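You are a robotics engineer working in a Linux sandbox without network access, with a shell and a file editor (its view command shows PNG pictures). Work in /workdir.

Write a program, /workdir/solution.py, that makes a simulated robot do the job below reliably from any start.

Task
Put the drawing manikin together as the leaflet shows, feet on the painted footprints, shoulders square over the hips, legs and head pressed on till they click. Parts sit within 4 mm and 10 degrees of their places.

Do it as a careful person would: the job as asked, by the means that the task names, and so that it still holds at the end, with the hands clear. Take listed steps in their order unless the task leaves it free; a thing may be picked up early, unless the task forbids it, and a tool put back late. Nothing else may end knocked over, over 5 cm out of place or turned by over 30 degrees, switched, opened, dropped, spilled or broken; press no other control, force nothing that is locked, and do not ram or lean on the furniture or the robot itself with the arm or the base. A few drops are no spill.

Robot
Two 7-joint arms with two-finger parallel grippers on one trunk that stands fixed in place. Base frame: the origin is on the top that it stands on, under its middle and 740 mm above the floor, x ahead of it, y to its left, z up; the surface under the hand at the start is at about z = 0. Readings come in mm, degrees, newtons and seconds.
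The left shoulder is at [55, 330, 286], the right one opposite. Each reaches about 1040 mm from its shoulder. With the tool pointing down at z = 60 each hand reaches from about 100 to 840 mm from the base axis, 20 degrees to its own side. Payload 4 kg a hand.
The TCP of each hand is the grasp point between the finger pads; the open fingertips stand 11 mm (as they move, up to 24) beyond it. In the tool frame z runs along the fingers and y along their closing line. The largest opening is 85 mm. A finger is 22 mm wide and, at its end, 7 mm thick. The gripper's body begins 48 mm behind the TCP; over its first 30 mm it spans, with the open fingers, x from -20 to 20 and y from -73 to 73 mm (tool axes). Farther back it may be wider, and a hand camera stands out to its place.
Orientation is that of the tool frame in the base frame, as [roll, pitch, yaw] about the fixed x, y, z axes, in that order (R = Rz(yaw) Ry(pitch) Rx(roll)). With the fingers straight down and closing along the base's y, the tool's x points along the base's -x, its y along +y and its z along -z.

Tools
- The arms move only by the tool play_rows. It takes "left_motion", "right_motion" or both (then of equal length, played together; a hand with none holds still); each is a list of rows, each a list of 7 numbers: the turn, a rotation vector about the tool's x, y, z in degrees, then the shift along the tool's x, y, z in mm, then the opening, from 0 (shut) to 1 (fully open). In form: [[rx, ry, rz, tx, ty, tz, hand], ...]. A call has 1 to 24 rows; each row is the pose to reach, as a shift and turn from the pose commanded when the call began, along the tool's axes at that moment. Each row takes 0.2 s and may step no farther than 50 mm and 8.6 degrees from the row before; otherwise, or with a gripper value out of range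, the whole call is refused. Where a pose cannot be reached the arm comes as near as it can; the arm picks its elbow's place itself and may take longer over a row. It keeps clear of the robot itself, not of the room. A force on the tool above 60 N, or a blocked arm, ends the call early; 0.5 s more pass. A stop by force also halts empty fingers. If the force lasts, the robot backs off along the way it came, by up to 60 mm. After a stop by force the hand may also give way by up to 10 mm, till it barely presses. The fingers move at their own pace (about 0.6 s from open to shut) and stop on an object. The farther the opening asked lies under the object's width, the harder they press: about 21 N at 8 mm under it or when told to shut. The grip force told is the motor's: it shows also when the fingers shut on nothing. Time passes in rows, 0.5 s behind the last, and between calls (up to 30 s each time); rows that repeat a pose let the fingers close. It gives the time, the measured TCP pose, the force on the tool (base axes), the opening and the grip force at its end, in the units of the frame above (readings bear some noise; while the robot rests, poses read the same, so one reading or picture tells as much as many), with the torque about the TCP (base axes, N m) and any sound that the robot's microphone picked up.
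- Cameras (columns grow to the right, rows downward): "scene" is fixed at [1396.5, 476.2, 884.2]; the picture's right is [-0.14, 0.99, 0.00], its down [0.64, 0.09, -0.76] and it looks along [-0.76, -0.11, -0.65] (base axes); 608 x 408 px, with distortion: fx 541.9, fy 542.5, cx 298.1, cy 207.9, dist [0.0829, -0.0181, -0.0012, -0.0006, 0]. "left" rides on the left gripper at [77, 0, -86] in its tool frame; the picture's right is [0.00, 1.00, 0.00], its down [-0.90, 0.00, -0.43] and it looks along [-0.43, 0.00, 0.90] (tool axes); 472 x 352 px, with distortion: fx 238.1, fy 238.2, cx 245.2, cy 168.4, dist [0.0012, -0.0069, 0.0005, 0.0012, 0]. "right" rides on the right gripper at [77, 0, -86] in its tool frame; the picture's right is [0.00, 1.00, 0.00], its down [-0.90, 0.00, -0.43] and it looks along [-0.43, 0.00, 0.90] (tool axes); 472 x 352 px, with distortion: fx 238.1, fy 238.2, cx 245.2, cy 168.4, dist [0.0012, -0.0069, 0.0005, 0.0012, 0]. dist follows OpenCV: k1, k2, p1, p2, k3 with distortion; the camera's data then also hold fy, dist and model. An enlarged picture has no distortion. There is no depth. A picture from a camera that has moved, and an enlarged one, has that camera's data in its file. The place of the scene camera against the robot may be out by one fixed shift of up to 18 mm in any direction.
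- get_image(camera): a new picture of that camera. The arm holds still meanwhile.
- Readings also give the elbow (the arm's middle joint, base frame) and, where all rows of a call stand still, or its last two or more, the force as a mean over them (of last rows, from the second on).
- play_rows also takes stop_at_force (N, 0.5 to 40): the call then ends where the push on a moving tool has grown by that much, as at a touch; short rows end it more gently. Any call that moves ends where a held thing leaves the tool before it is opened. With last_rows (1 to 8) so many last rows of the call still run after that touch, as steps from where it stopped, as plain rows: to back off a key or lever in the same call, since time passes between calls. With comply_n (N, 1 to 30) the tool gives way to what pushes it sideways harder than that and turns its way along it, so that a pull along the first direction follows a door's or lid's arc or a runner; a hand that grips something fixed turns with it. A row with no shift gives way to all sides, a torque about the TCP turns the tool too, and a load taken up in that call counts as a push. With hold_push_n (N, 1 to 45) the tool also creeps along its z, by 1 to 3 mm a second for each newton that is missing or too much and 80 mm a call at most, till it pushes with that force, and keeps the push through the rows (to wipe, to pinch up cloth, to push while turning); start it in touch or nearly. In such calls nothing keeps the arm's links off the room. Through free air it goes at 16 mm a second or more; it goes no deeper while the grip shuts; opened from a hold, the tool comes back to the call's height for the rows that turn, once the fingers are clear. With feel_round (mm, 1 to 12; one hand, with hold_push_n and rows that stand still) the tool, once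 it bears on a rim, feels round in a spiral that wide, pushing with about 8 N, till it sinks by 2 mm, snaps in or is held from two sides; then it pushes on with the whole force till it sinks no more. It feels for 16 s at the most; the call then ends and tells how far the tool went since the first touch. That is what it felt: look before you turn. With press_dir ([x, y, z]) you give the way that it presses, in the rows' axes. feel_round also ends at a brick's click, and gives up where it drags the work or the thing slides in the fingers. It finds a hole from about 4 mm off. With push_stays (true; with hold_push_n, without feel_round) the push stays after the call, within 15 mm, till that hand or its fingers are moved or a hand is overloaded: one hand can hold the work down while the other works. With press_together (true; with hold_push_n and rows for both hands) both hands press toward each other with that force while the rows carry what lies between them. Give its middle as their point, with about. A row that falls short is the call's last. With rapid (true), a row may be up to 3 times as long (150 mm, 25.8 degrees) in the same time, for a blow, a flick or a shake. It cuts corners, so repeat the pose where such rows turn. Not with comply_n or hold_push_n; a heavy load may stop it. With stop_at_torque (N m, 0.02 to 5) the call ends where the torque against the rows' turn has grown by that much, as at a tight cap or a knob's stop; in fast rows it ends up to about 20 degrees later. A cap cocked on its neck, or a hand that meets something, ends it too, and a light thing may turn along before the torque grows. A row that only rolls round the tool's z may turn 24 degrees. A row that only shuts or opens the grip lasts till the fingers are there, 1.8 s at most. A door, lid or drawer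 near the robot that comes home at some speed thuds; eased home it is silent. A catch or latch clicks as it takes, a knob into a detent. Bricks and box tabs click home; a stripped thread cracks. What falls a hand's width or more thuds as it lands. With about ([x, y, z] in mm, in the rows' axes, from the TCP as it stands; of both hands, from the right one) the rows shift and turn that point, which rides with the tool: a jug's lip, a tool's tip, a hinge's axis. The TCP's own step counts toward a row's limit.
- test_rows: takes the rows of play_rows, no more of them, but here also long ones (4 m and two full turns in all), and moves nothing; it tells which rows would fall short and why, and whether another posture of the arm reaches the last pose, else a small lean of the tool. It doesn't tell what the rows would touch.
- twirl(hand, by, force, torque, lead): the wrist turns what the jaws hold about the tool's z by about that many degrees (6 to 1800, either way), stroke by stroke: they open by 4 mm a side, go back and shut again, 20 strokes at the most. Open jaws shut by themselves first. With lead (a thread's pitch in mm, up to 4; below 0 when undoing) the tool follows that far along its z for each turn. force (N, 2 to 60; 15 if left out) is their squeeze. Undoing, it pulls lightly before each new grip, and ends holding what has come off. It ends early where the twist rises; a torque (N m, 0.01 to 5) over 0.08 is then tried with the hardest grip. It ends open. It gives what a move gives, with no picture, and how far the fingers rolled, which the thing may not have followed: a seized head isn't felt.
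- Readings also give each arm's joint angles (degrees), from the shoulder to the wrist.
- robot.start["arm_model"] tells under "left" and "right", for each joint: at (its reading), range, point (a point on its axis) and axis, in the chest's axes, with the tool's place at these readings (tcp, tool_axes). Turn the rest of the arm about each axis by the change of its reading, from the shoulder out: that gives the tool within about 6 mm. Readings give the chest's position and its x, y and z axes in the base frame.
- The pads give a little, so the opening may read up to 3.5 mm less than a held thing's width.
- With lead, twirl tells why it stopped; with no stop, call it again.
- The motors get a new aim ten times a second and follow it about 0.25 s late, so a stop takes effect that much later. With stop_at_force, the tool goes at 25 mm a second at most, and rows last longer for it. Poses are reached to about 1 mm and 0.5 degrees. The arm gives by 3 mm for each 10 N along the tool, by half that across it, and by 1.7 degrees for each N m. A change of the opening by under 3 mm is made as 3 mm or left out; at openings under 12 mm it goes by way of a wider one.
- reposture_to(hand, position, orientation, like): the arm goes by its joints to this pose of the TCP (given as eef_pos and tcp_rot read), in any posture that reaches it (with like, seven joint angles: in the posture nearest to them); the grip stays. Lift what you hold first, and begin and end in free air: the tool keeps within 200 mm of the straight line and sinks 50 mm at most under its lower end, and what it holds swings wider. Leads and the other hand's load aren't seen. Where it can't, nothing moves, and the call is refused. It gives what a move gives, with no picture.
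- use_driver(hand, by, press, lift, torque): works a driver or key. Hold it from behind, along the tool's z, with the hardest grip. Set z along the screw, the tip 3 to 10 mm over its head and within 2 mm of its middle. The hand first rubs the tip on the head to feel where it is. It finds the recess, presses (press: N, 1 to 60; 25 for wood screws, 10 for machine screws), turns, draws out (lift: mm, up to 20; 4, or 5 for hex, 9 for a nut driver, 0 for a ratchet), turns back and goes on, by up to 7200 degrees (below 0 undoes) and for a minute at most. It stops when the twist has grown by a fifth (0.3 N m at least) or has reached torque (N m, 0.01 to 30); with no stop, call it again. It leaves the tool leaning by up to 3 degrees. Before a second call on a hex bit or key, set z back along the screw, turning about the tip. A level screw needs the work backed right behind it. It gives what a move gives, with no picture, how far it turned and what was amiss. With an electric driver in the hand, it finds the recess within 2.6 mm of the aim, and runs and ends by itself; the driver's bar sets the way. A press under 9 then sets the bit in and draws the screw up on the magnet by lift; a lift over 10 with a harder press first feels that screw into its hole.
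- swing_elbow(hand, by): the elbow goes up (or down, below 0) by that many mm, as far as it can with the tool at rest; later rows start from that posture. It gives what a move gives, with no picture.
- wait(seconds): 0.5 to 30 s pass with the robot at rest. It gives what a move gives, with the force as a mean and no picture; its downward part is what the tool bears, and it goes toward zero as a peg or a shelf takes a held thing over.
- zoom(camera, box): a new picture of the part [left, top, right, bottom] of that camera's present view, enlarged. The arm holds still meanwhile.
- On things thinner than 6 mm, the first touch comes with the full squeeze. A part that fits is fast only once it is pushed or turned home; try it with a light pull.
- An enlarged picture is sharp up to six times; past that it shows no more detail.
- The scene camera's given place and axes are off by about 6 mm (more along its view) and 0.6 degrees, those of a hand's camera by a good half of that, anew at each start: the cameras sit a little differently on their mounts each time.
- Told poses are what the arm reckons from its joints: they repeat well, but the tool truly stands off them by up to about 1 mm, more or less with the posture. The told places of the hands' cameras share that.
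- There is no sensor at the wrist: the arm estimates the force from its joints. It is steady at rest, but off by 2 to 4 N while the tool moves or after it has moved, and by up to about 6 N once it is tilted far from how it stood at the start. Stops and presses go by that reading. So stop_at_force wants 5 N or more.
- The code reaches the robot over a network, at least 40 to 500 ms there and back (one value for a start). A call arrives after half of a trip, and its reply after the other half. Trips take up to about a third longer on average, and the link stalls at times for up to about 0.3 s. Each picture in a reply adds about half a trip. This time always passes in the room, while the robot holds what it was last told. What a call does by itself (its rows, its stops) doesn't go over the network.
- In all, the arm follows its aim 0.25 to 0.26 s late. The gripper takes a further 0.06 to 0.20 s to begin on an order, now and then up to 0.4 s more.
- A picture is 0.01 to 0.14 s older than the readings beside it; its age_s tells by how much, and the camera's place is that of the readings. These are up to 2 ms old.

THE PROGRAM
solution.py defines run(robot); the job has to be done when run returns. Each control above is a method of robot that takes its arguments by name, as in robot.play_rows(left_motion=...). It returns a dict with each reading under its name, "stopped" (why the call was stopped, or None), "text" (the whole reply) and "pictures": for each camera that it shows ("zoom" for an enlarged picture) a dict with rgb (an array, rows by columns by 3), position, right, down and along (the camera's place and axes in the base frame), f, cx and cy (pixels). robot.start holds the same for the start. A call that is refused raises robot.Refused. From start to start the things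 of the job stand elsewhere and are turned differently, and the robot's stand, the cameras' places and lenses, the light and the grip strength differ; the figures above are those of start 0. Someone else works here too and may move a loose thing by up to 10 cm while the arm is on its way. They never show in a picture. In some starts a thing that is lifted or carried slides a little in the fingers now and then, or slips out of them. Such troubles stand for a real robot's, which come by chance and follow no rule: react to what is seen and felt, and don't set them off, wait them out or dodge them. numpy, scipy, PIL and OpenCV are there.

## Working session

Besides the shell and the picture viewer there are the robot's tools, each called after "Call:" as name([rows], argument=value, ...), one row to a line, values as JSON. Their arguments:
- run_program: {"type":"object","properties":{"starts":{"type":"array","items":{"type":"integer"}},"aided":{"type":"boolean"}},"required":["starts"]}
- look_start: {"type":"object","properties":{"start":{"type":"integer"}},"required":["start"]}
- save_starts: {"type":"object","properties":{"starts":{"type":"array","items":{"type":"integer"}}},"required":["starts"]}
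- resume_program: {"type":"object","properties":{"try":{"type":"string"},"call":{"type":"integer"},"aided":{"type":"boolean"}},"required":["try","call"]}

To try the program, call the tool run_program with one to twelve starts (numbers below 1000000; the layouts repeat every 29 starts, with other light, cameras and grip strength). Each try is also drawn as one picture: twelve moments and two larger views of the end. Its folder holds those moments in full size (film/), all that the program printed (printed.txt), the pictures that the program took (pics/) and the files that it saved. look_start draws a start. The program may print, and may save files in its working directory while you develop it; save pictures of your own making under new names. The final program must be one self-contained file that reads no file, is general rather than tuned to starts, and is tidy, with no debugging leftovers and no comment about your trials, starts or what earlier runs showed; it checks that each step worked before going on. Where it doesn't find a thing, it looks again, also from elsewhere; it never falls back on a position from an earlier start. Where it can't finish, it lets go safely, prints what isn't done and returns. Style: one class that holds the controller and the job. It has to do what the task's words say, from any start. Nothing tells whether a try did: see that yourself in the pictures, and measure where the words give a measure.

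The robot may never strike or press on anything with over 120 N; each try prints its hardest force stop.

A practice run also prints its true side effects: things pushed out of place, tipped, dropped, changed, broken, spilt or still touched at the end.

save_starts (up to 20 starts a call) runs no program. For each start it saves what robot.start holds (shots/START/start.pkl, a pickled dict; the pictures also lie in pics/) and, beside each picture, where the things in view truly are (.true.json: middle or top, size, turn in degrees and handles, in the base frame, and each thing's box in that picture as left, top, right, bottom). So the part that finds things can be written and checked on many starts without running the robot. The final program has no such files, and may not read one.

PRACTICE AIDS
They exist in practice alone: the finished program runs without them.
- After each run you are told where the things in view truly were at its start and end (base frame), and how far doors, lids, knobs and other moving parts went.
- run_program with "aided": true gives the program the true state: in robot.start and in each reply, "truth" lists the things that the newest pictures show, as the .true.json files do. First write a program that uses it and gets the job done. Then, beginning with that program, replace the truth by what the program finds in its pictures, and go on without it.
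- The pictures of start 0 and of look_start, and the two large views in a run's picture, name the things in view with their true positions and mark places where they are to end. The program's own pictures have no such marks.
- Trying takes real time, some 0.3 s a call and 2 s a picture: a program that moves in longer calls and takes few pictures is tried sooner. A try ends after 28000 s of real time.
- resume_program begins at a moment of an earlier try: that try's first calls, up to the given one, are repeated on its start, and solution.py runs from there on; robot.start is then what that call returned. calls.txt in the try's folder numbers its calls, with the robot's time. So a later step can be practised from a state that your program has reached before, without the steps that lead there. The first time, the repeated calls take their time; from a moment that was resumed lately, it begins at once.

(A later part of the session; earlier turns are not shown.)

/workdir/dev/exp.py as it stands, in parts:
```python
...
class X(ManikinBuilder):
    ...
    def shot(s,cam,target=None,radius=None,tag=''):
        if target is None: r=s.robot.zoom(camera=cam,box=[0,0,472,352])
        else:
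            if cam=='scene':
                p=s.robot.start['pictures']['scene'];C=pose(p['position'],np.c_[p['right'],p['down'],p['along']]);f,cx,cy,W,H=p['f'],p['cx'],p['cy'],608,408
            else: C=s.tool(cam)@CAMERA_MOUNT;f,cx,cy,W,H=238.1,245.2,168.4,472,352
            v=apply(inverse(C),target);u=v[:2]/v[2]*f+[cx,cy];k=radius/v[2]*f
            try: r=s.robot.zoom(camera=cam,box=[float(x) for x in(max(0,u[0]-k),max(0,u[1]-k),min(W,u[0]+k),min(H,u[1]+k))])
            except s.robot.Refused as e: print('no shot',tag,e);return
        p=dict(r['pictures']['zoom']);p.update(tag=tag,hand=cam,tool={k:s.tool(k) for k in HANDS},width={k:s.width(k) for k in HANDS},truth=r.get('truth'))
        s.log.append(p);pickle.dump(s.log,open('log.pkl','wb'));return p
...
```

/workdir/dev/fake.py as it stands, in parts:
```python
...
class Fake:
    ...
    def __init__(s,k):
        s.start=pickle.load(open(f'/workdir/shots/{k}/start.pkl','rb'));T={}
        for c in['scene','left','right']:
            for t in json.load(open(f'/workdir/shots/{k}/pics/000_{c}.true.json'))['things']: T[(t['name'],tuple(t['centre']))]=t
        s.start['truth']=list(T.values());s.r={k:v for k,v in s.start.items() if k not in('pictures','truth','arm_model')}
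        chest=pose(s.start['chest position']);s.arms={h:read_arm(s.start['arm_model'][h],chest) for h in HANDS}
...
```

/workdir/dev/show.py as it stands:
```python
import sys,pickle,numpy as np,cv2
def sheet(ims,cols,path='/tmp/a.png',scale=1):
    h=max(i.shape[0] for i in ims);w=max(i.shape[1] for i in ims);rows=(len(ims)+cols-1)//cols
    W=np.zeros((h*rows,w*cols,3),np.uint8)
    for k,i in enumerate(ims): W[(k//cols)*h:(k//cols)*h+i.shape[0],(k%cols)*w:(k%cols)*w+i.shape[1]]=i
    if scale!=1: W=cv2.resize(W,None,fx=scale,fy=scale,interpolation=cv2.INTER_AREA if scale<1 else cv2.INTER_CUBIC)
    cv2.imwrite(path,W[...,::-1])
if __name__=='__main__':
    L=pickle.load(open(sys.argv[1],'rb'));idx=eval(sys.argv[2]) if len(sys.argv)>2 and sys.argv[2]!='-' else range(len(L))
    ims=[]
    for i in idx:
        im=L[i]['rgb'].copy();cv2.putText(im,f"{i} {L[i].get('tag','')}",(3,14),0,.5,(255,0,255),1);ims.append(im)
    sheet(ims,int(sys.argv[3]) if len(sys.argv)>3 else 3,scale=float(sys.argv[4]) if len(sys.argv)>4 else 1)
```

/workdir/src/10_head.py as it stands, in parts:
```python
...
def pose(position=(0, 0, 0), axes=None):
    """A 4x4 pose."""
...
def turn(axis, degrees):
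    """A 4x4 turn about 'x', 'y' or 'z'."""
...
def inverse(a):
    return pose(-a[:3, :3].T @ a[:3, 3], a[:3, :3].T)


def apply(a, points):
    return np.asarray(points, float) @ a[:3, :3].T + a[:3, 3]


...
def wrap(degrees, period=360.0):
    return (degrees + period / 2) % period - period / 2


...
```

View /tmp/b.png

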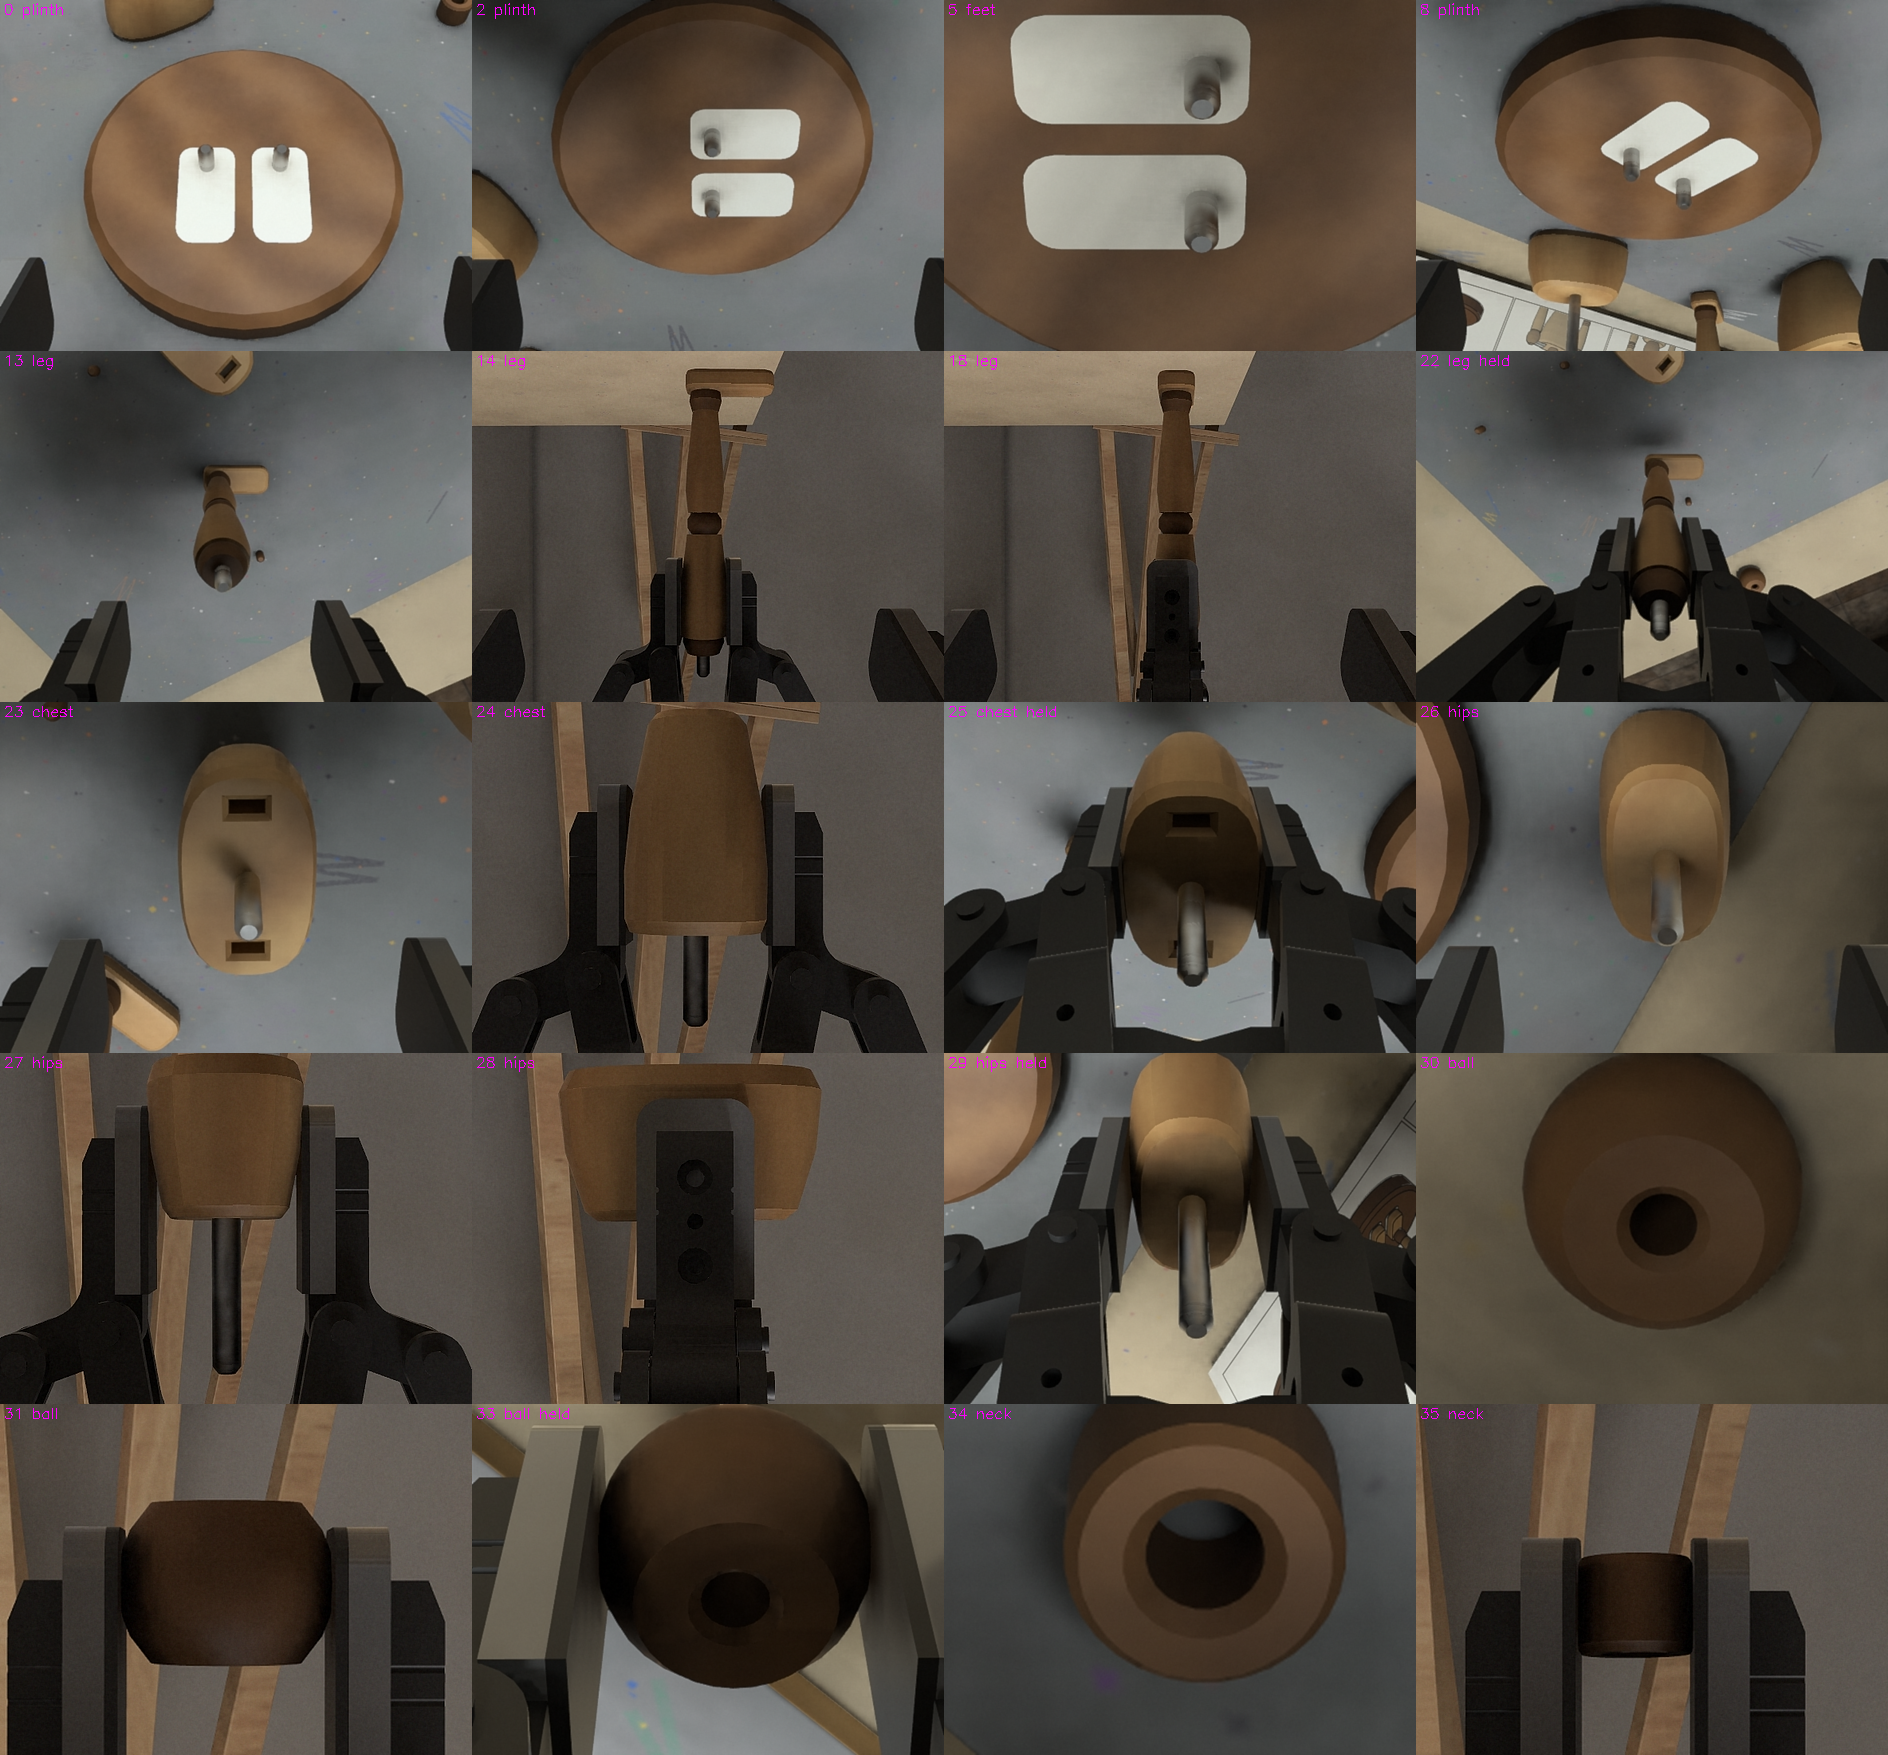

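View /workdir/runs/003_start6/leaf.png

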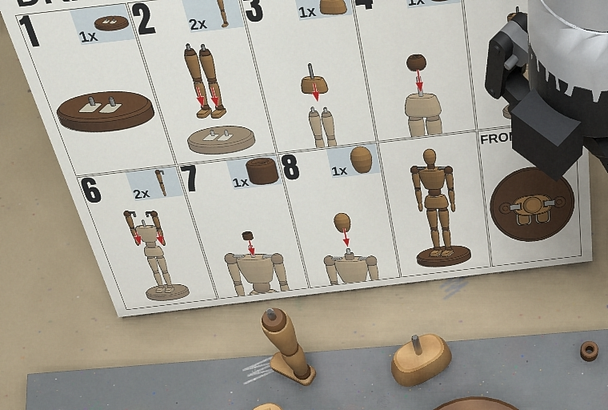

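```bash
cd /workdir; cat > /tmp/t.py <<'E'
import sys;sys.path.insert(0,'/workdir/dev')
from fake import *
import os
for k in sorted(map(int,os.listdir('shots'))):
    F=Fake(k);T=F.start['truth'];b=[t for t in T if 'board' in t['name']][0];B=pose([*b['centre'][:2],0])@turn('z',b['yaw'])
    s=f'{k:3d} '
    for t in sorted(T,key=lambda t:t['name']):
        if 'board' in t['name'] or 'arm' in t['name'] or 'plinth' in t['name']: continue
        p=apply(inverse(B),t['centre']);n=t['name'].split()[-1][:4]
        s+=f"{n}({p[0]:.0f},{p[1]:.0f}"+(f",y{wrap(t['yaw']-b['yaw']):.0f}" if n=='leaf' else '')+(f",t{t['tilt']}" if t['tilt'] else '')+') '
    print(s)
print(F.start['arm_model']['right']['range'])
E
python3 /tmp/t.py
```

```text
  0 leaf(64,315,y-4) ches(-124,66) head(349,-109) hips(-213,111) leg(-105,139) leg(-226,23) neck(139,90) ball(21,-91) 
  1 leaf(-100,297,y2) ches(201,-119) head(91,47) hips(-330,-115) leg(-76,-77) leg(-284,17) neck(45,-161,t90) ball(-236,-117) 
  2 leaf(33,305,y-4) ches(-62,-121) head(262,25) hips(-284,-5) leg(-165,29) leg(-446,175,t89) neck(263,161) ball(-107,-55) 
  3 leaf(55,318,y9) ches(116,127) head(368,-120) hips(-264,-52) leg(-164,-146) leg(-186,136) neck(353,95) ball(-426,-1,t180) 
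  4 leaf(-126,293,y-7) ches(-238,-22) head(142,-163) hips(-153,102) leg(-124,-128) leg(-343,52) neck(343,162) ball(-4,-147) 
  5 leaf(-95,297,y5) ches(124,-132) head(153,149) hips(-378,-25) leg(-104,60) leg(-216,32) neck(109,65) ball(-179,128) 
  6 leaf(-98,305,y3) ches(-161,62) head(207,22) hips(-40,130) leg(-149,134) leg(-187,-16) neck(104,128) ball(-191,-191,t180) 
  7 leaf(117,282,y2) ches(-124,40) head(163,129) hips(-366,-103) leg(-338,40) leg(-141,-128) neck(-18,-110) ball(128,-63) 
  8 leaf(-31,321,y3) ches(265,-76) head(116,58) hips(-332,141) leg(-81,-93) leg(-98,61) neck(129,-187,t90) ball(-106,-163,t23) 
  9 leaf(-103,300,y-5) ches(221,-81) head(354,144) hips(-238,-141) leg(-124,-123) leg(-243,42) neck(-86,-82) ball(-156,19) 
 10 leaf(-102,298,y7) ches(110,-191,t85) head(319,-162) hips(-311,-120) leg(-473,-32,t88) leg(-461,25,t88) neck(148,108) ball(-185,31) 
 11 leaf(-33,282,y-1) ches(136,-115) head(158,78) hips(-189,-111) leg(-115,-88) leg(-470,-12,t89) neck(36,-107) ball(-429,70,t180) 
 12 leaf(-118,281,y-1) ches(-156,141) head(260,132) hips(-395,-1,t24) leg(-471,-88,t89) leg(-135,-121) neck(103,80) ball(77,-97) 
 13 leaf(-106,269,y-1) ches(-125,35) head(-1,-115) hips(-400,-0,t24) leg(-199,57) leg(-457,-76,t88) neck(-91,-110) ball(-157,119) 
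 14 leaf(-29,305,y0) ches(-48,-143) head(158,-161) hips(-355,102) leg(-363,-68) leg(-251,29) neck(-115,-86) ball(-229,-100) 
 15 leaf(31,313,y-7) ches(5,-132) head(209,6) hips(-103,135) leg(-103,-119) leg(-365,-10) neck(129,15) ball(-313,-133) 
 16 leaf(-83,312,y-4) ches(67,-87) head(325,33) hips(-137,115) leg(-187,-234,t89) leg(-76,-98) neck(137,4) ball(-87,-200,t180) 
 17 leaf(96,287,y-4) ches(71,-115) head(233,-148) hips(-247,104) leg(-348,66) leg(-112,33) neck(-61,-95) ball(-395,-98) 
 18 leaf(-37,310,y-3) ches(-19,-125) head(356,11) hips(-312,148) leg(-278,-110) leg(-120,73) neck(176,8) ball(-202,71) 
 19 leaf(-74,313,y11) ches(224,26) head(318,134) hips(-293,-138) leg(-101,53) leg(-289,11) neck(-10,-92) ball(-182,-13) 
 20 leaf(-80,278,y3) ches(125,104) head(195,-27) hips(-245,-173,t32) leg(-369,-72) leg(-297,-72) ball(-102,-88) 
 21 leaf(13,320,y-5) ches(49,-111) head(332,15) hips(-284,28) leg(-281,-162) leg(-117,-19) neck(122,-162) ball(-125,64) 
 22 leaf(33,271,y-2) ches(112,23) head(113,-61) hips(-286,5) leg(-279,146) leg(-376,-110) neck(156,-112) ball(-138,15) 
 23 leaf(61,307,y-9) ches(-233,33) head(36,-165) hips(-163,-6) leg(-455,-103,t88) leg(-364,29) neck(291,41) ball(-213,-111) 
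 24 leaf(0,276,y0) ches(104,54) head(366,-28) hips(-328,-148) leg(-269,-248,t89) leg(-379,123) neck(318,115) ball(88,-146) 
 25 leaf(-52,312,y-3) ches(-261,103) head(271,149) hips(-65,136) leg(-232,-231,t89) leg(-349,-19) neck(225,-141) ball(63,-118) 
 26 leaf(-8,322,y-6) ches(-170,-139) head(248,-76) hips(-356,-21) leg(-203,-16) leg(-380,76) neck(21,-161) ball(-97,77) 
 27 leaf(-35,308,y11) ches(-153,-76) head(330,-124) hips(-301,36) leg(-300,143) leg(-260,-91) neck(105,56) ball(132,-129) 
 28 leaf(26,269,y0) ches(31,-136) head(269,-98) hips(-194,54) leg(-265,149) leg(-134,-59) neck(172,139) ball(-211,-18) 
 29 leaf(64,315,y-4) ches(-124,66) head(349,-109) hips(-213,111) leg(-105,139) leg(-226,23) neck(139,90) ball(21,-91) 
 30 leaf(-100,297,y2) ches(201,-119) head(91,47) hips(-330,-115) leg(-76,-77) leg(-284,17) neck(45,-161,t90) ball(-236,-117) 
 31 leaf(33,305,y-4) ches(-62,-121) head(262,25) hips(-284,-5) leg(-165,29) leg(-446,175,t89) neck(263,161) ball(-107,-55) 
 39 leaf(-102,298,y7) ches(111,-190,t85) head(320,-161) hips(-310,-120) leg(-472,-31,t88) leg(-460,26,t88) neck(148,108) ball(-185,31) 
1000 leaf(-29,305,y0) ches(-48,-143) head(158,-161) hips(-355,102) leg(-363,-68) leg(-251,29) neck(-115,-86) ball(-229,-100) 
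500000 leaf(-34,281,y-1) ches(134,-115) head(156,78) hips(-190,-111) leg(-117,-88) leg(-472,-12,t89) neck(35,-107) ball(-430,69,t180) 
[[-175.0, 175.0], [-126.0, 126.0], [-175.0, 175.0], [2.0, 145.0], [-175.0, 175.0], [-117.0, 117.0], [-175.0, 175.0]]
```

Call:
save_starts(starts=[58,59,60,61,62,63,64,65,66,67,68,69,70,71,72,73,74,75,76,77])

```text
shots/58: start.pkl, pics/000_scene.true.json, pics/000_right.true.json, pics/000_left.true.json
shots/59: start.pkl, pics/000_scene.true.json, pics/000_right.true.json, pics/000_left.true.json
shots/60: start.pkl, pics/000_scene.true.json, pics/000_right.true.json, pics/000_left.true.json
shots/61: start.pkl, pics/000_scene.true.json, pics/000_right.true.json, pics/000_left.true.json
shots/62: start.pkl, pics/000_scene.true.json, pics/000_right.true.json, pics/000_left.true.json
shots/63: start.pkl, pics/000_scene.true.json, pics/000_right.true.json, pics/000_left.true.json
shots/64: start.pkl, pics/000_scene.true.json, pics/000_right.true.json, pics/000_left.true.json
shots/65: start.pkl, pics/000_scene.true.json, pics/000_right.true.json, pics/000_left.true.json
shots/66: start.pkl, pics/000_scene.true.json, pics/000_right.true.json, pics/000_left.true.json
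shots/67: start.pkl, pics/000_scene.true.json, pics/000_right.true.json, pics/000_left.true.json
shots/68: start.pkl, pics/000_scene.true.json, pics/000_right.true.json, pics/000_left.true.json
shots/69: start.pkl, pics/000_scene.true.json, pics/000_right.true.json, pics/000_left.true.json
shots/70: start.pkl, pics/000_scene.true.json, pics/000_right.true.json, pics/000_left.true.json
shots/71: start.pkl, pics/000_scene.true.json, pics/000_right.true.json, pics/000_left.true.json
shots/72: start.pkl, pics/000_scene.true.json, pics/000_right.true.json, pics/000_left.true.json
shots/73: start.pkl, pics/000_scene.true.json, pics/000_right.true.json, pics/000_left.true.json
shots/74: start.pkl, pics/000_scene.true.json, pics/000_right.true.json, pics/000_left.true.json
shots/75: start.pkl, pics/000_scene.true.json, pics/000_right.true.json, pics/000_left.true.json
shots/76: start.pkl, pics/000_scene.true.json, pics/000_right.true.json, pics/000_left.true.json
shots/77: start.pkl, pics/000_scene.true.json, pics/000_right.true.json, pics/000_left.true.json
```

```bash
cd /workdir; cat > /tmp/t.py <<'E'
import sys;sys.path.insert(0,'/workdir/dev')
import pickle,numpy as np,cv2
from show import *
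ims=[]
for k in range(58,78):
    s=pickle.load(open(f'shots/{k}/start.pkl','rb'));im=s['pictures']['scene']['rgb'].copy();cv2.putText(im,str(k),(3,20),0,.7,(255,0,255),2);ims.append(im)
sheet(ims,4,scale=.75)
E
python3 /tmp/t.py
```

```text
(no output)
```

View /tmp/a.png

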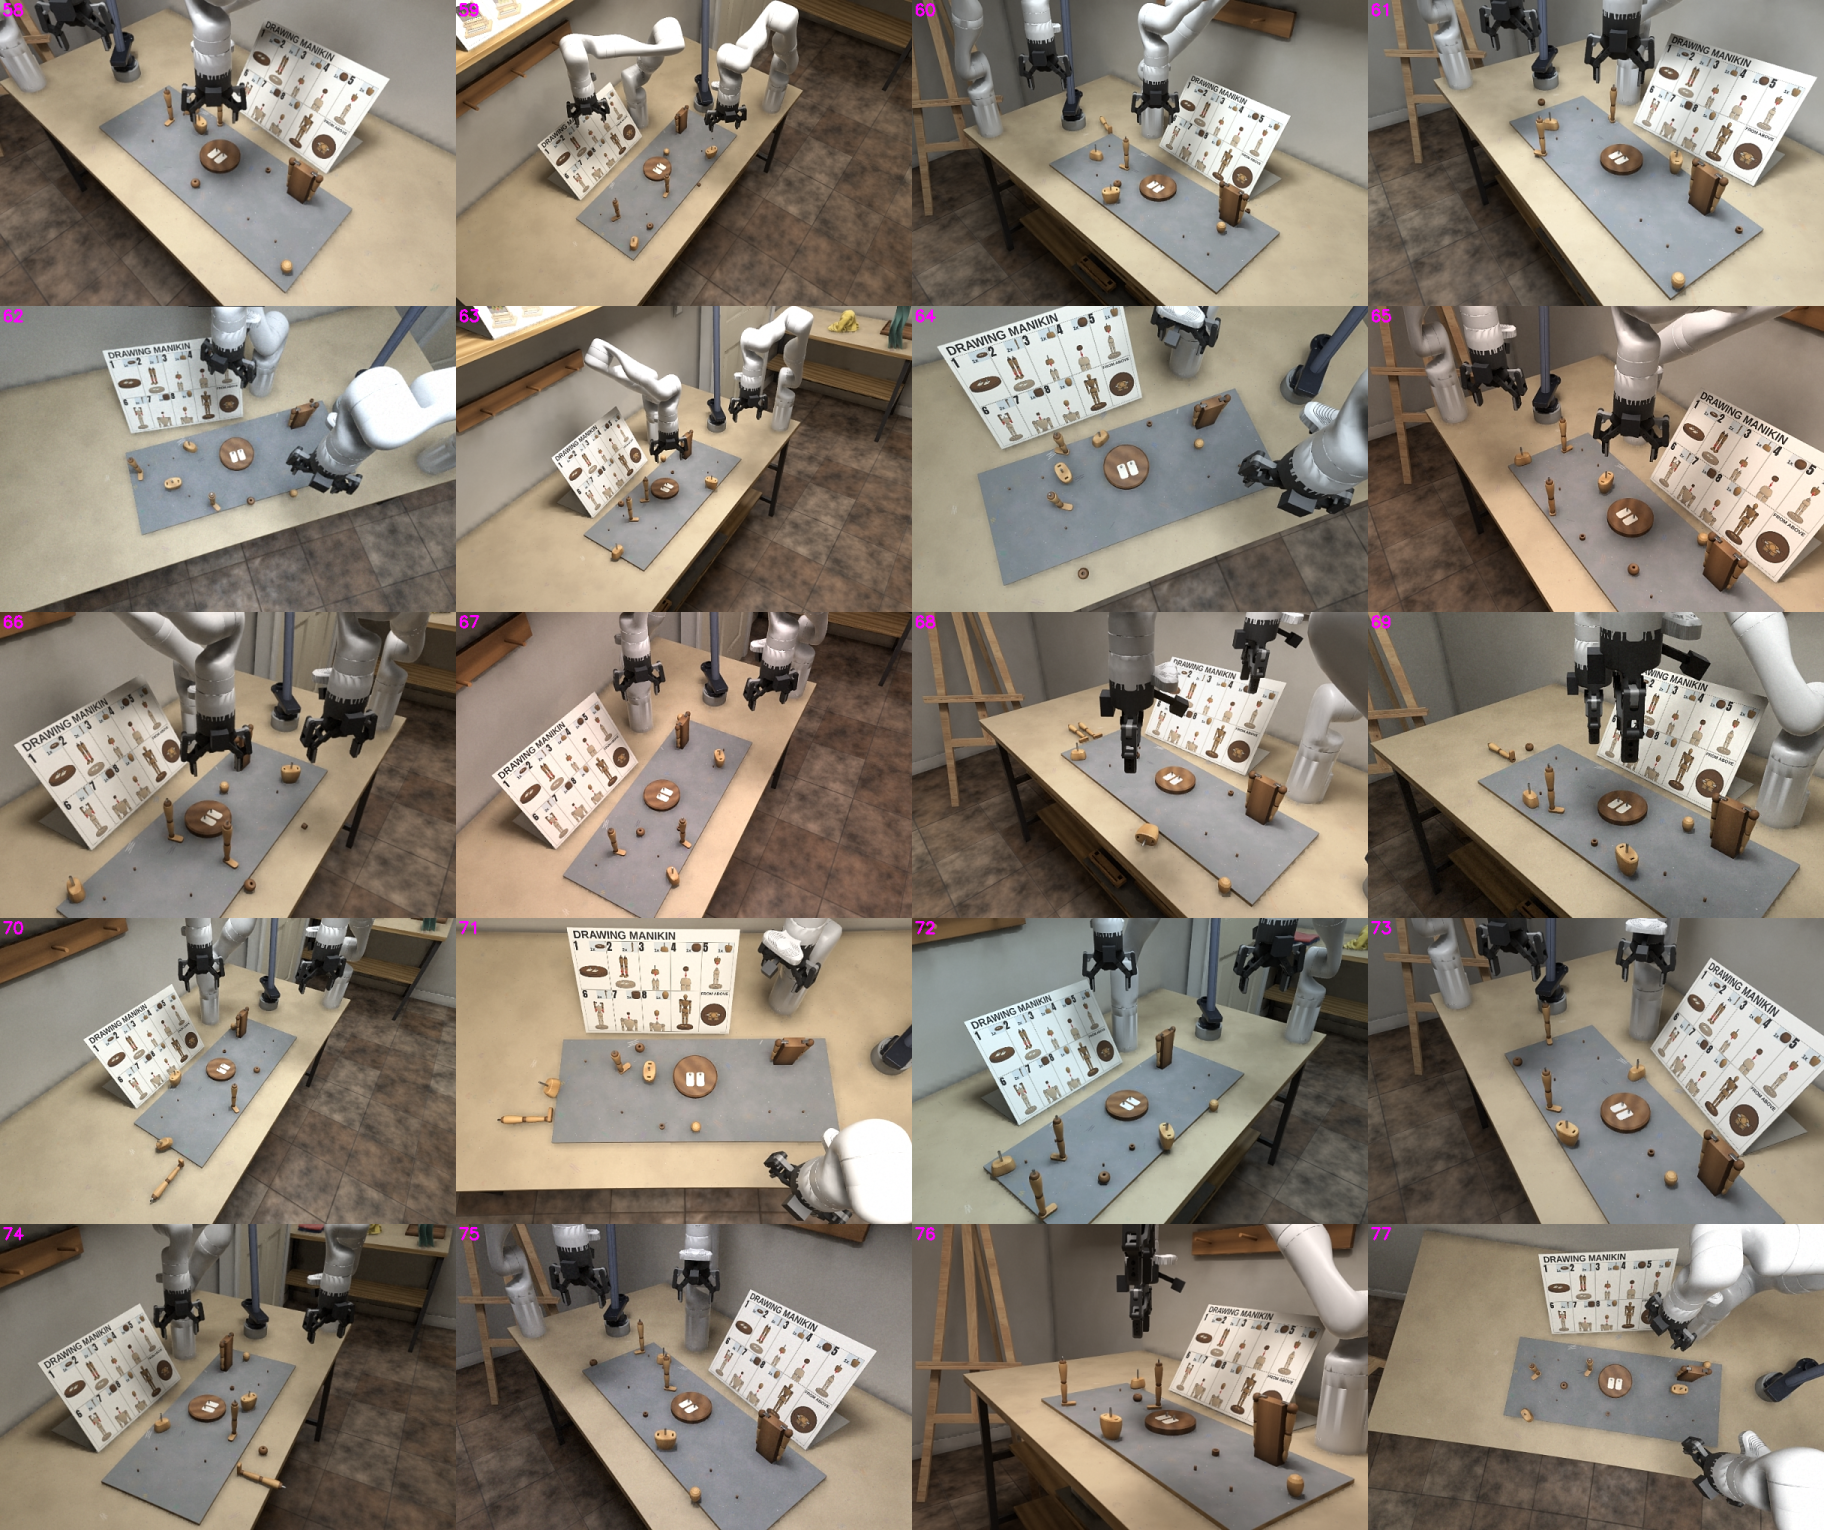

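```bash
cd /workdir
cat > /tmp/t.py <<'E'
import sys;sys.path.insert(0,'/workdir/dev')
from exp import *
np.set_printoptions(precision=4)
for f in ('008_start6','009_start18'):
    L=pickle.load(open(f'runs/{f}/log.pkl','rb'))
    for h in HANDS:
        M=np.array([inverse(p['tool'][h])@pose(p['position'],np.c_[p['right'],p['down'],p['along']]) for p in L if p['hand']==h])
        print(f,h,len(M));print(M.mean(0)[:3]);print(M.std(0)[:3])
print({k:v for k,v in L[0].items() if k not in('rgb','truth','tool')})
s=pickle.load(open('shots/58/start.pkl','rb'));print({k:v for k,v in s['pictures']['scene'].items() if k!='rgb'});print({k:v for k,v in s.items() if k not in('pictures','arm_model','text')})
E
python3 /tmp/t.py; cat runs/008_start6/solution.py | head -40
```

```text
008_start6 left 20
[[ -0.001   -0.9024  -0.4309  78.0629]
 [  1.      -0.0002  -0.0018   0.6094]
 [  0.0016  -0.4309   0.9024 -85.6268]]
[[0.0003 0.0002 0.0004 0.0704]
 [0.     0.0005 0.0006 0.1278]
 [0.0006 0.0004 0.0002 0.1334]]
008_start6 right 24
[[ -0.0015  -0.9026  -0.4304  76.7113]
 [  1.      -0.0013  -0.0008  -0.1444]
 [  0.0002  -0.4304   0.9026 -86.5446]]
[[0.001  0.0006 0.0011 0.5537]
 [0.     0.001  0.0009 0.5072]
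 [0.0009 0.0011 0.0006 0.3574]]
009_start18 left 21
[[ -0.0005  -0.9026  -0.4305  77.1325]
 [  1.      -0.0005  -0.      -0.1328]
 [ -0.0002  -0.4305   0.9026 -85.859 ]]
[[0.0014 0.0003 0.0007 1.1067]
 [0.     0.0013 0.0012 0.5444]
 [0.0011 0.0007 0.0003 0.4822]]
009_start18 right 2
[[  0.0003  -0.9023  -0.4311  76.8262]
 [  1.       0.0002   0.0002   0.8164]
 [ -0.0002  -0.4311   0.9023 -86.4158]]
[[0.001  0.     0.     0.0262]
 [0.     0.001  0.0004 0.1658]
 [0.0001 0.     0.     0.1168]]
{'position': array([449.9, -19.8, 478.4]), 'right': array([ 0.6199, -0.7847,  0.0019]), 'down': array([0.2408, 0.1924, 0.9513]), 'along': array([-0.7469, -0.5893,  0.3082]), 'f': 232.7, 'cx': 246.6, 'cy': 167.9, 'age_s': 0.042, 'tag': 'room', 'hand': 'left', 'width': {'left': 85.1, 'right': 85.1}}
{'position': array([1043.4,  333. ,  778.2]), 'right': array([0.0216, 0.9998, 0.    ]), 'down': array([ 0.7705, -0.0167, -0.6372]), 'along': array([-0.6371,  0.0138, -0.7707]), 'f': 431.1, 'cx': 298.1, 'cy': 207.9, 'fy': 431.6, 'dist': array([ 0.0829, -0.0181, -0.0012, -0.0006,  0.    ]), 'model': 'radial', 'age_s': 0.097}
{'stopped': None, 'clock': 0.0, 'left_eef_pos': [498.7, 335.8, 243.4], 'left_tcp_rot': [-179.9, -0.1, -179.7], 'left_contact_force': [0.0, 0.0, 0.0], 'left_ft_torque': [0.0, 0.0, 0.0], 'left_grip_width': 85.3, 'left_gripper_force': 0.1, 'left_joint angles': [131.7, -52.7, 86.4, 94.1, 52.4, 90.4, 132.6], 'left_elbow': [288.1, 569.0, 545.8], 'right_eef_pos': [373.3, 47.2, 356.8], 'right_tcp_rot': [180.0, 0.0, -180.0], 'right_contact_force': [0.0, 0.0, 0.0], 'right_ft_torque': [0.0, 0.0, 0.0], 'right_grip_width': 85.3, 'right_gripper_force': 0.1, 'right_joint angles': [50.3, 24.7, 0.3, 65.6, -0.2, 89.7, 130.0], 'right_elbow': [175.8, -198.2, 668.1], 'chest position': [-0.0, 0.1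, 285.8], 'chest axes': [[1.0, 0.0002, 0.0], [-0.0002, 1.0, 0.0], [0.0, 0.0, 1.0]]}
import sys; sys.path.insert(0,'/workdir/dev')
from exp import *
def run(robot):
    b=X(robot);h='right'
    Q=np.array([640,-270,200.])
    b.go('left',down([380,150,330],180))
    P=np.array([429,-348,30.])
    for az,el in [(45,60),(135,55),(-45,55),(0,80),(90,35),(20,35)]:
        for roll in (0,180):
            if b.go(h,b.view(P,az,el,220,roll)): b.shot(h,P,66,'plinth'); b.shot(h,P+[0,0,3],30,'feet'); break
    b.go(h,down([600,-330,330],90))
    b.go('left',b.view(Q,135,0,230,180))
    b.shot('left',tag='obs')
    for name,i,gz,yaw in [('leg',1,118,90),('chest',0,48,90),('hips',0,40,90),('ball',0,27,None),('neck',0,35.5,None),('head',0,40,None),('arm',0,132,90)]:
        t=b.thing(name,i);c=np.array(t['centre'],float);T=pose(c)@turn('z',t['yaw'])
        if name=='leg': c=apply(T,[0,11,0])
        if name=='arm': c=apply(T,[-7,0,0])
        b.gone=[]
        for y in ([t['yaw'],t['yaw']+180] if yaw else [90,135,45,0,180]):
            G=down([c[0],c[1],gz],y)
            if b.go(h,shift(0,0,70)@G,opening=55): break
        else: continue
        b.shot(h,t['centre'],max(t['size'])*.6,name)
        b.line(h,G,step=25);b.set_grip(h,0);b.gone=[t]
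        b.line(h,shift(0,0,50)@G,step=20)
        b.load[h]=SimpleNamespace(spheres=np.array([[0,0,z,14] for z in np.arange(10,gz-t['foot_top_z'][0],15)]))
        mid=t['centre'][2]-gz
        for y,tilt in [(135,0),(45,0),(135,-50)]:
            S=pose(Q)@down([0,0,0],y,tilt)@shift(0,0,mid)
            if not b.go(h,S): continue
            b.shot('left',Q,max(max(t['size'])*.58,22),name)
            if name in('leg','arm') and not tilt:
                for dz in(-45,0,45): b.shot('left',Q+[0,0,dz],28,name)
            if name in('leg','arm') and tilt: b.shot('left',apply(S,[0,0,-mid+60*(1 if name=='leg' else -1)]),28,name)
        b.go(h,shift(0,0,50)@G);b.shot(h,apply(b.tool(h),[0,0,-mid]),max(t['size'])*.6,name+' held')
        b.line(h,shift(0,0,.5)@G,step=8);b.set_grip(h,55);b.load[h]=None;b.line(h,shift(0,0,70)@G)
    b.gone=[]
    for y in(135,45):
        b.go(h,down(Q+[20,-20,-110],y),opening=40);b.shot('left',tag='hand')
```

```bash
cd /workdir; cat > /tmp/t.py <<'E'
import sys;sys.path.insert(0,'/workdir/dev')
from exp import *
np.set_printoptions(precision=2)
M0=pose((77,0,-86),Rotation.from_matrix(np.array([[0,1,0],[-.9026,0,-.4305],[-.4305,0,.9026]]).T).as_matrix())
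for f in ('008_start6','009_start18'):
    L=pickle.load(open(f'runs/{f}/log.pkl','rb'))
    for i,p in enumerate(L):
        h=p['hand'];C=pose(p['position'],Rotation.from_matrix(np.c_[p['right'],p['down'],p['along']]).as_matrix());T=C@inverse(M0);D=inverse(p['tool'][h])@T
        if h=='right' or f[2]=='9': print(i,h[0],p['tag'][:6].ljust(6),p['tool'][h][:3,3].round(),'tool',D[:3,3],'base',T[:3,3]-p['tool'][h][:3,3],Rotation.from_matrix(D[:3,:3]).as_rotvec(degrees=True),p['f'],p['cx'],p['cy'])
for k in range(58,66):
    s=pickle.load(open(f'shots/{k}/start.pkl','rb'))
    for h in HANDS:
        p=s['pictures'][h];T=pose(s[h+'_eef_pos'],Rotation.from_euler('xyz',s[h+'_tcp_rot'],degrees=True).as_matrix());print(k,h,apply(inverse(T),p['position']),p['f'],p['cx'],p['cy'])
E
python3 /tmp/t.py
```

```text
0 r plinth [ 487. -290.  108.] tool [ 0.45 -0.88 -0.19] base [ 0.55 -0.69  0.48] [-0.08 -0.12  0.12] 582.4 236.9 174.6
1 r feet   [ 487. -290.  108.] tool [ 0.88 -1.23 -0.71] base [ 0.93 -0.81  1.12] [-0.02 -0.25  0.17] 1265.4 237.7 182.3
2 r plinth [ 404. -323.  138.] tool [-0.91 -0.55 -0.47] base [ 0.18 -0.97  0.62] [-0.03 -0.01  0.08] 584.5 234.9 176.0
3 r feet   [ 404. -323.  138.] tool [-0.98 -0.5  -0.46] base [ 0.28 -0.98  0.62] [-0.03 -0.01  0.08] 1271.9 233.2 166.4
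4 r plinth [ 454. -374.  138.] tool [ 0.16 -0.1  -0.23] base [ 0.21 -0.07  0.2 ] [0.05 0.   0.03] 584.5 235.2 175.6
5 r feet   [ 454. -374.  138.] tool [-0.07 -0.24 -0.29] base [0.16 0.18 0.3 ] [ 0.06  0.   -0.04] 1273.6 234.1 165.7
6 r plinth [ 480. -348.  131.] tool [-0.01 -0.59 -0.96] base [ 0.57 -0.58  0.77] [-0.04 -0.01  0.12] 582.8 235.3 175.3
7 r feet   [ 480. -348.  131.] tool [ 0.03 -0.63 -1.05] base [ 0.59 -0.63  0.88] [-0.04 -0.02  0.15] 1267.0 233.8 178.0
8 r plinth [ 429. -277.  120.] tool [-0.91 -0.06 -0.2 ] base [-0.07 -0.69  0.63] [0.   0.05 0.1 ] 584.5 234.6 176.9
9 r feet   [ 429. -277.  120.] tool [-0.92 -0.06 -0.21] base [-0.07 -0.69  0.64] [0.01 0.05 0.1 ] 1278.6 232.7 164.1
10 r plinth [ 496. -324.  120.] tool [-0.29  0.32 -0.43] base [ 0.07 -0.31  0.52] [0.13 0.06 0.11] 585.2 238.2 177.9
11 r feet   [ 496. -324.  120.] tool [-0.25  0.32 -0.35] base [ 0.07 -0.31  0.43] [0.14 0.05 0.11] 1278.6 240.8 166.8
13 r leg    [ 597. -459.  189.] tool [-0.24 -0.91 -0.79] base [ 0.43 -0.84  0.79] [0.02 0.01 0.12] 439.5 212.2 205.2
22 r leg he [ 596. -459.  168.] tool [-0.31 -0.89 -0.6 ] base [ 0.49 -0.8   0.6 ] [ 0.04 -0.03  0.07] 303.9 236.5 140.8
23 r chest  [ 521. -484.  118.] tool [ 0.07 -0.75 -0.71] base [ 0.6  -0.46  0.71] [ 0.03 -0.03  0.07] 698.8 238.9 165.7
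25 r chest  [ 521. -484.   97.] tool [ 0.23 -0.7  -0.82] base [ 0.47 -0.57  0.82] [0.03 0.01 0.11] 446.3 236.4 46.1
26 r hips   [ 386. -447.  109.] tool [ 0.16  0.24 -0.88] base [ 0.07 -0.28  0.88] [0.01 0.11 0.04] 811.6 237.8 161.9
29 r hips h [ 387. -447.   90.] tool [ 0.14  0.46 -0.74] base [-0.02 -0.48  0.74] [0.03 0.07 0.09] 517.5 236.4 19.0
30 r ball   [ 722. -328.   99.] tool [-0.91 -0.24  0.02] base [-0.25 -0.91 -0.03] [ 0.05 -0.01  0.14] 1991.0 243.8 234.0
33 r ball h [ 721. -328.   78.] tool [-0.6  -0.22 -0.5 ] base [-0.22 -0.6   0.5 ] [-0.06  0.    0.1 ] 1318.3 236.1 -90.2
34 r neck   [ 287. -344.  106.] tool [-0.91 -0.36  0.17] base [-0.36 -0.91 -0.17] [0.01 0.03 0.15] 3547.6 231.4 288.8
37 r neck h [ 640. -270.  219.] tool [-0.31  0.7  -1.28] base [ 0.28 -0.71  1.28] [-0.02  0.09  0.08] 2508.0 235.9 -300.4
38 r head   [ 288. -196.  112.] tool [-0.91 -0.23 -0.61] base [ 0.48 -0.8   0.61] [-0.03 -0.03  0.03] 1522.0 224.1 196.9
41 r head h [ 640. -270.  212.] tool [-0.36  0.58 -0.61] base [ 0.16 -0.66  0.61] [-0.04  0.1  -0.07] 987.5 236.1 -48.4
0 l room   [375. -79. 545.] tool [ 1.16 -0.43  0.08] base [-0.21  0.38 -1.16] [-0.02  0.05  0.03] 232.7 246.6 167.9
1 l elbow  [375. -79. 545.] tool [ 1.17 -0.43  0.09] base [-0.22  0.38 -1.17] [-0.02  0.05  0.03] 301.9 288.5 115.8
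2 l room   [360. -14. 716.] tool [-1.7   0.2  -0.29] base [-0.23  0.05 -1.72] [-0.07 -0.03 -0.03] 232.7 246.6 167.9
3 l elbow  [360. -14. 716.] tool [-1.68  0.32  0.  ] base [-0.51 -0.07 -1.63] [-0.09 -0.04 -0.09] 303.3 209.7 130.7
4 l room   [235. -65. 624.] tool [-1.   -1.66  0.01] base [-0.76  0.7  -1.64] [ 0.02 -0.04  0.15] 232.7 246.6 167.9
5 l elbow  [235. -65. 624.] tool [-1.02 -1.78  0.13] base [-0.87  0.63 -1.75] [ 0.04 -0.05  0.2 ] 233.9 232.2 167.9
6 l room   [ 574. -158.  509.] tool [ 0.98 -0.58 -0.6 ] base [-0.35  0.9  -0.85] [-0.11 -0.03  0.11] 232.7 246.6 167.9
7 l elbow  [ 574. -158.  509.] tool [ 0.89 -0.52 -0.64] base [-0.29  0.91 -0.75] [-0.16 -0.03  0.19] 347.5 369.8 77.6
8 l hand   [ 440. -151.  337.] tool [1.32 0.06 0.05] base [-0.23  0.43 -1.23] [ 0.02  0.03 -0.03] 299.7 237.2 157.8
9 l hand   [ 440. -151.  337.] tool [ 1.14 -0.08  0.  ] base [-0.32  0.33 -1.04] [ 0.02 -0.06 -0.03] 299.8 237.3 157.2
10 l rack   [ 320. -104.  143.] tool [ 0.68 -0.28  0.86] base [-0.42 -0.02 -1.06] [0.13 0.05 0.1 ] 643.5 235.7 172.8
11 l arm    [ 320. -104.  143.] tool [ 0.86 -0.43  0.99] base [-0.52  0.08 -1.28] [0.08 0.06 0.05] 1670.5 -4.4 -87.2
12 l arm    [ 320. -104.  143.] tool [ 0.71 -0.38  0.88] base [-0.49  0.05 -1.09] [0.05 0.07 0.04] 1717.6 -4.3 168.5
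13 l arm    [ 320. -104.  143.] tool [ 0.68 -0.3   0.78] base [-0.38  0.04 -1.  ] [0.04 0.07 0.05] 1764.2 -3.6 444.0
14 l rack   [ 300. -124.  182.] tool [-1.3   0.64  0.35] base [-0.26  0.64 -1.32] [-0.01 -0.02 -0.08] 631.9 237.2 175.1
15 l arm    [ 300. -124.  182.] tool [-1.17  0.57  0.6 ] base [-0.41  0.4  -1.32] [-0.02 -0.02 -0.02] 1476.0 477.1 333.2
16 l arm    [ 300. -124.  182.] tool [-1.2   0.63  0.54] base [-0.4   0.49 -1.32] [-0.02 -0.02 -0.01] 1684.9 478.3 173.8
17 l arm    [ 300. -124.  182.] tool [-1.21  0.62  0.54] base [-0.39  0.49 -1.32] [-0.01 -0.02 -0.01] 1905.5 478.1 2.6
18 r head   [192. -83. 112.] tool [-0.26  0.61 -0.35] base [ 0.61 -0.26  0.35] [-0.01 -0.04  0.04] 1514.9 236.5 199.8
19 r head h [192. -84.  93.] tool [-0.21  1.09 -0.59] base [ 1.09 -0.21  0.59] [-0.   -0.04 -0.08] 1002.7 236.1 -41.6
20 l head   [ 488. -239.  263.] tool [ 1.17  0.31 -0.31] base [-0.34  0.76 -0.93] [-0.06 -0.01 -0.02] 1962.9 233.4 183.4
21 l head   [ 488. -239.  263.] tool [ 1.17  0.31 -0.3 ] base [-0.33  0.76 -0.93] [-0.06 -0.   -0.02] 1962.9 233.4 183.4
22 l head u [ 508. -258.  241.] tool [ 1.07 -0.03 -0.87] base [-0.6   0.58 -1.1 ] [ 0.02 -0.07  0.  ] 1407.8 234.9 171.0
58 left [ 77.24   0.56 -84.37] 238.1 245.2 168.4
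58 right [ 75.7   0.3 -86.8] 238.1 245.2 168.4
59 left [ 77.4    0.54 -84.4 ] 238.1 245.2 168.4
59 right [ 76.     0.23 -87.27] 238.1 245.2 168.4
60 left [ 75.95   0.4  -84.33] 238.1 245.2 168.4
60 right [ 76.8   -1.21 -86.8 ] 238.1 245.2 168.4
61 left [ 76.9  -0.6 -84.6] 238.1 245.2 168.4
61 right [ 77.7    0.35 -86.2 ] 238.1 245.2 168.4
62 left [ 76.2    0.03 -84.9 ] 238.1 245.2 168.4
62 right [ 77.2   -0.41 -86.3 ] 238.1 245.2 168.4
63 left [ 76.   -0.  -84.3] 238.1 245.2 168.4
63 right [ 77.35  -0.6  -86.74] 238.1 245.2 168.4
64 left [ 77.1    0.45 -84.8 ] 238.1 245.2 168.4
64 right [ 77.57   0.6  -86.74] 238.1 245.2 168.4
65 left [ 76.6    1.03 -84.3 ] 238.1 245.2 168.4
65 right [ 76.   -0.7 -86.6] 238.1 245.2 168.4
```

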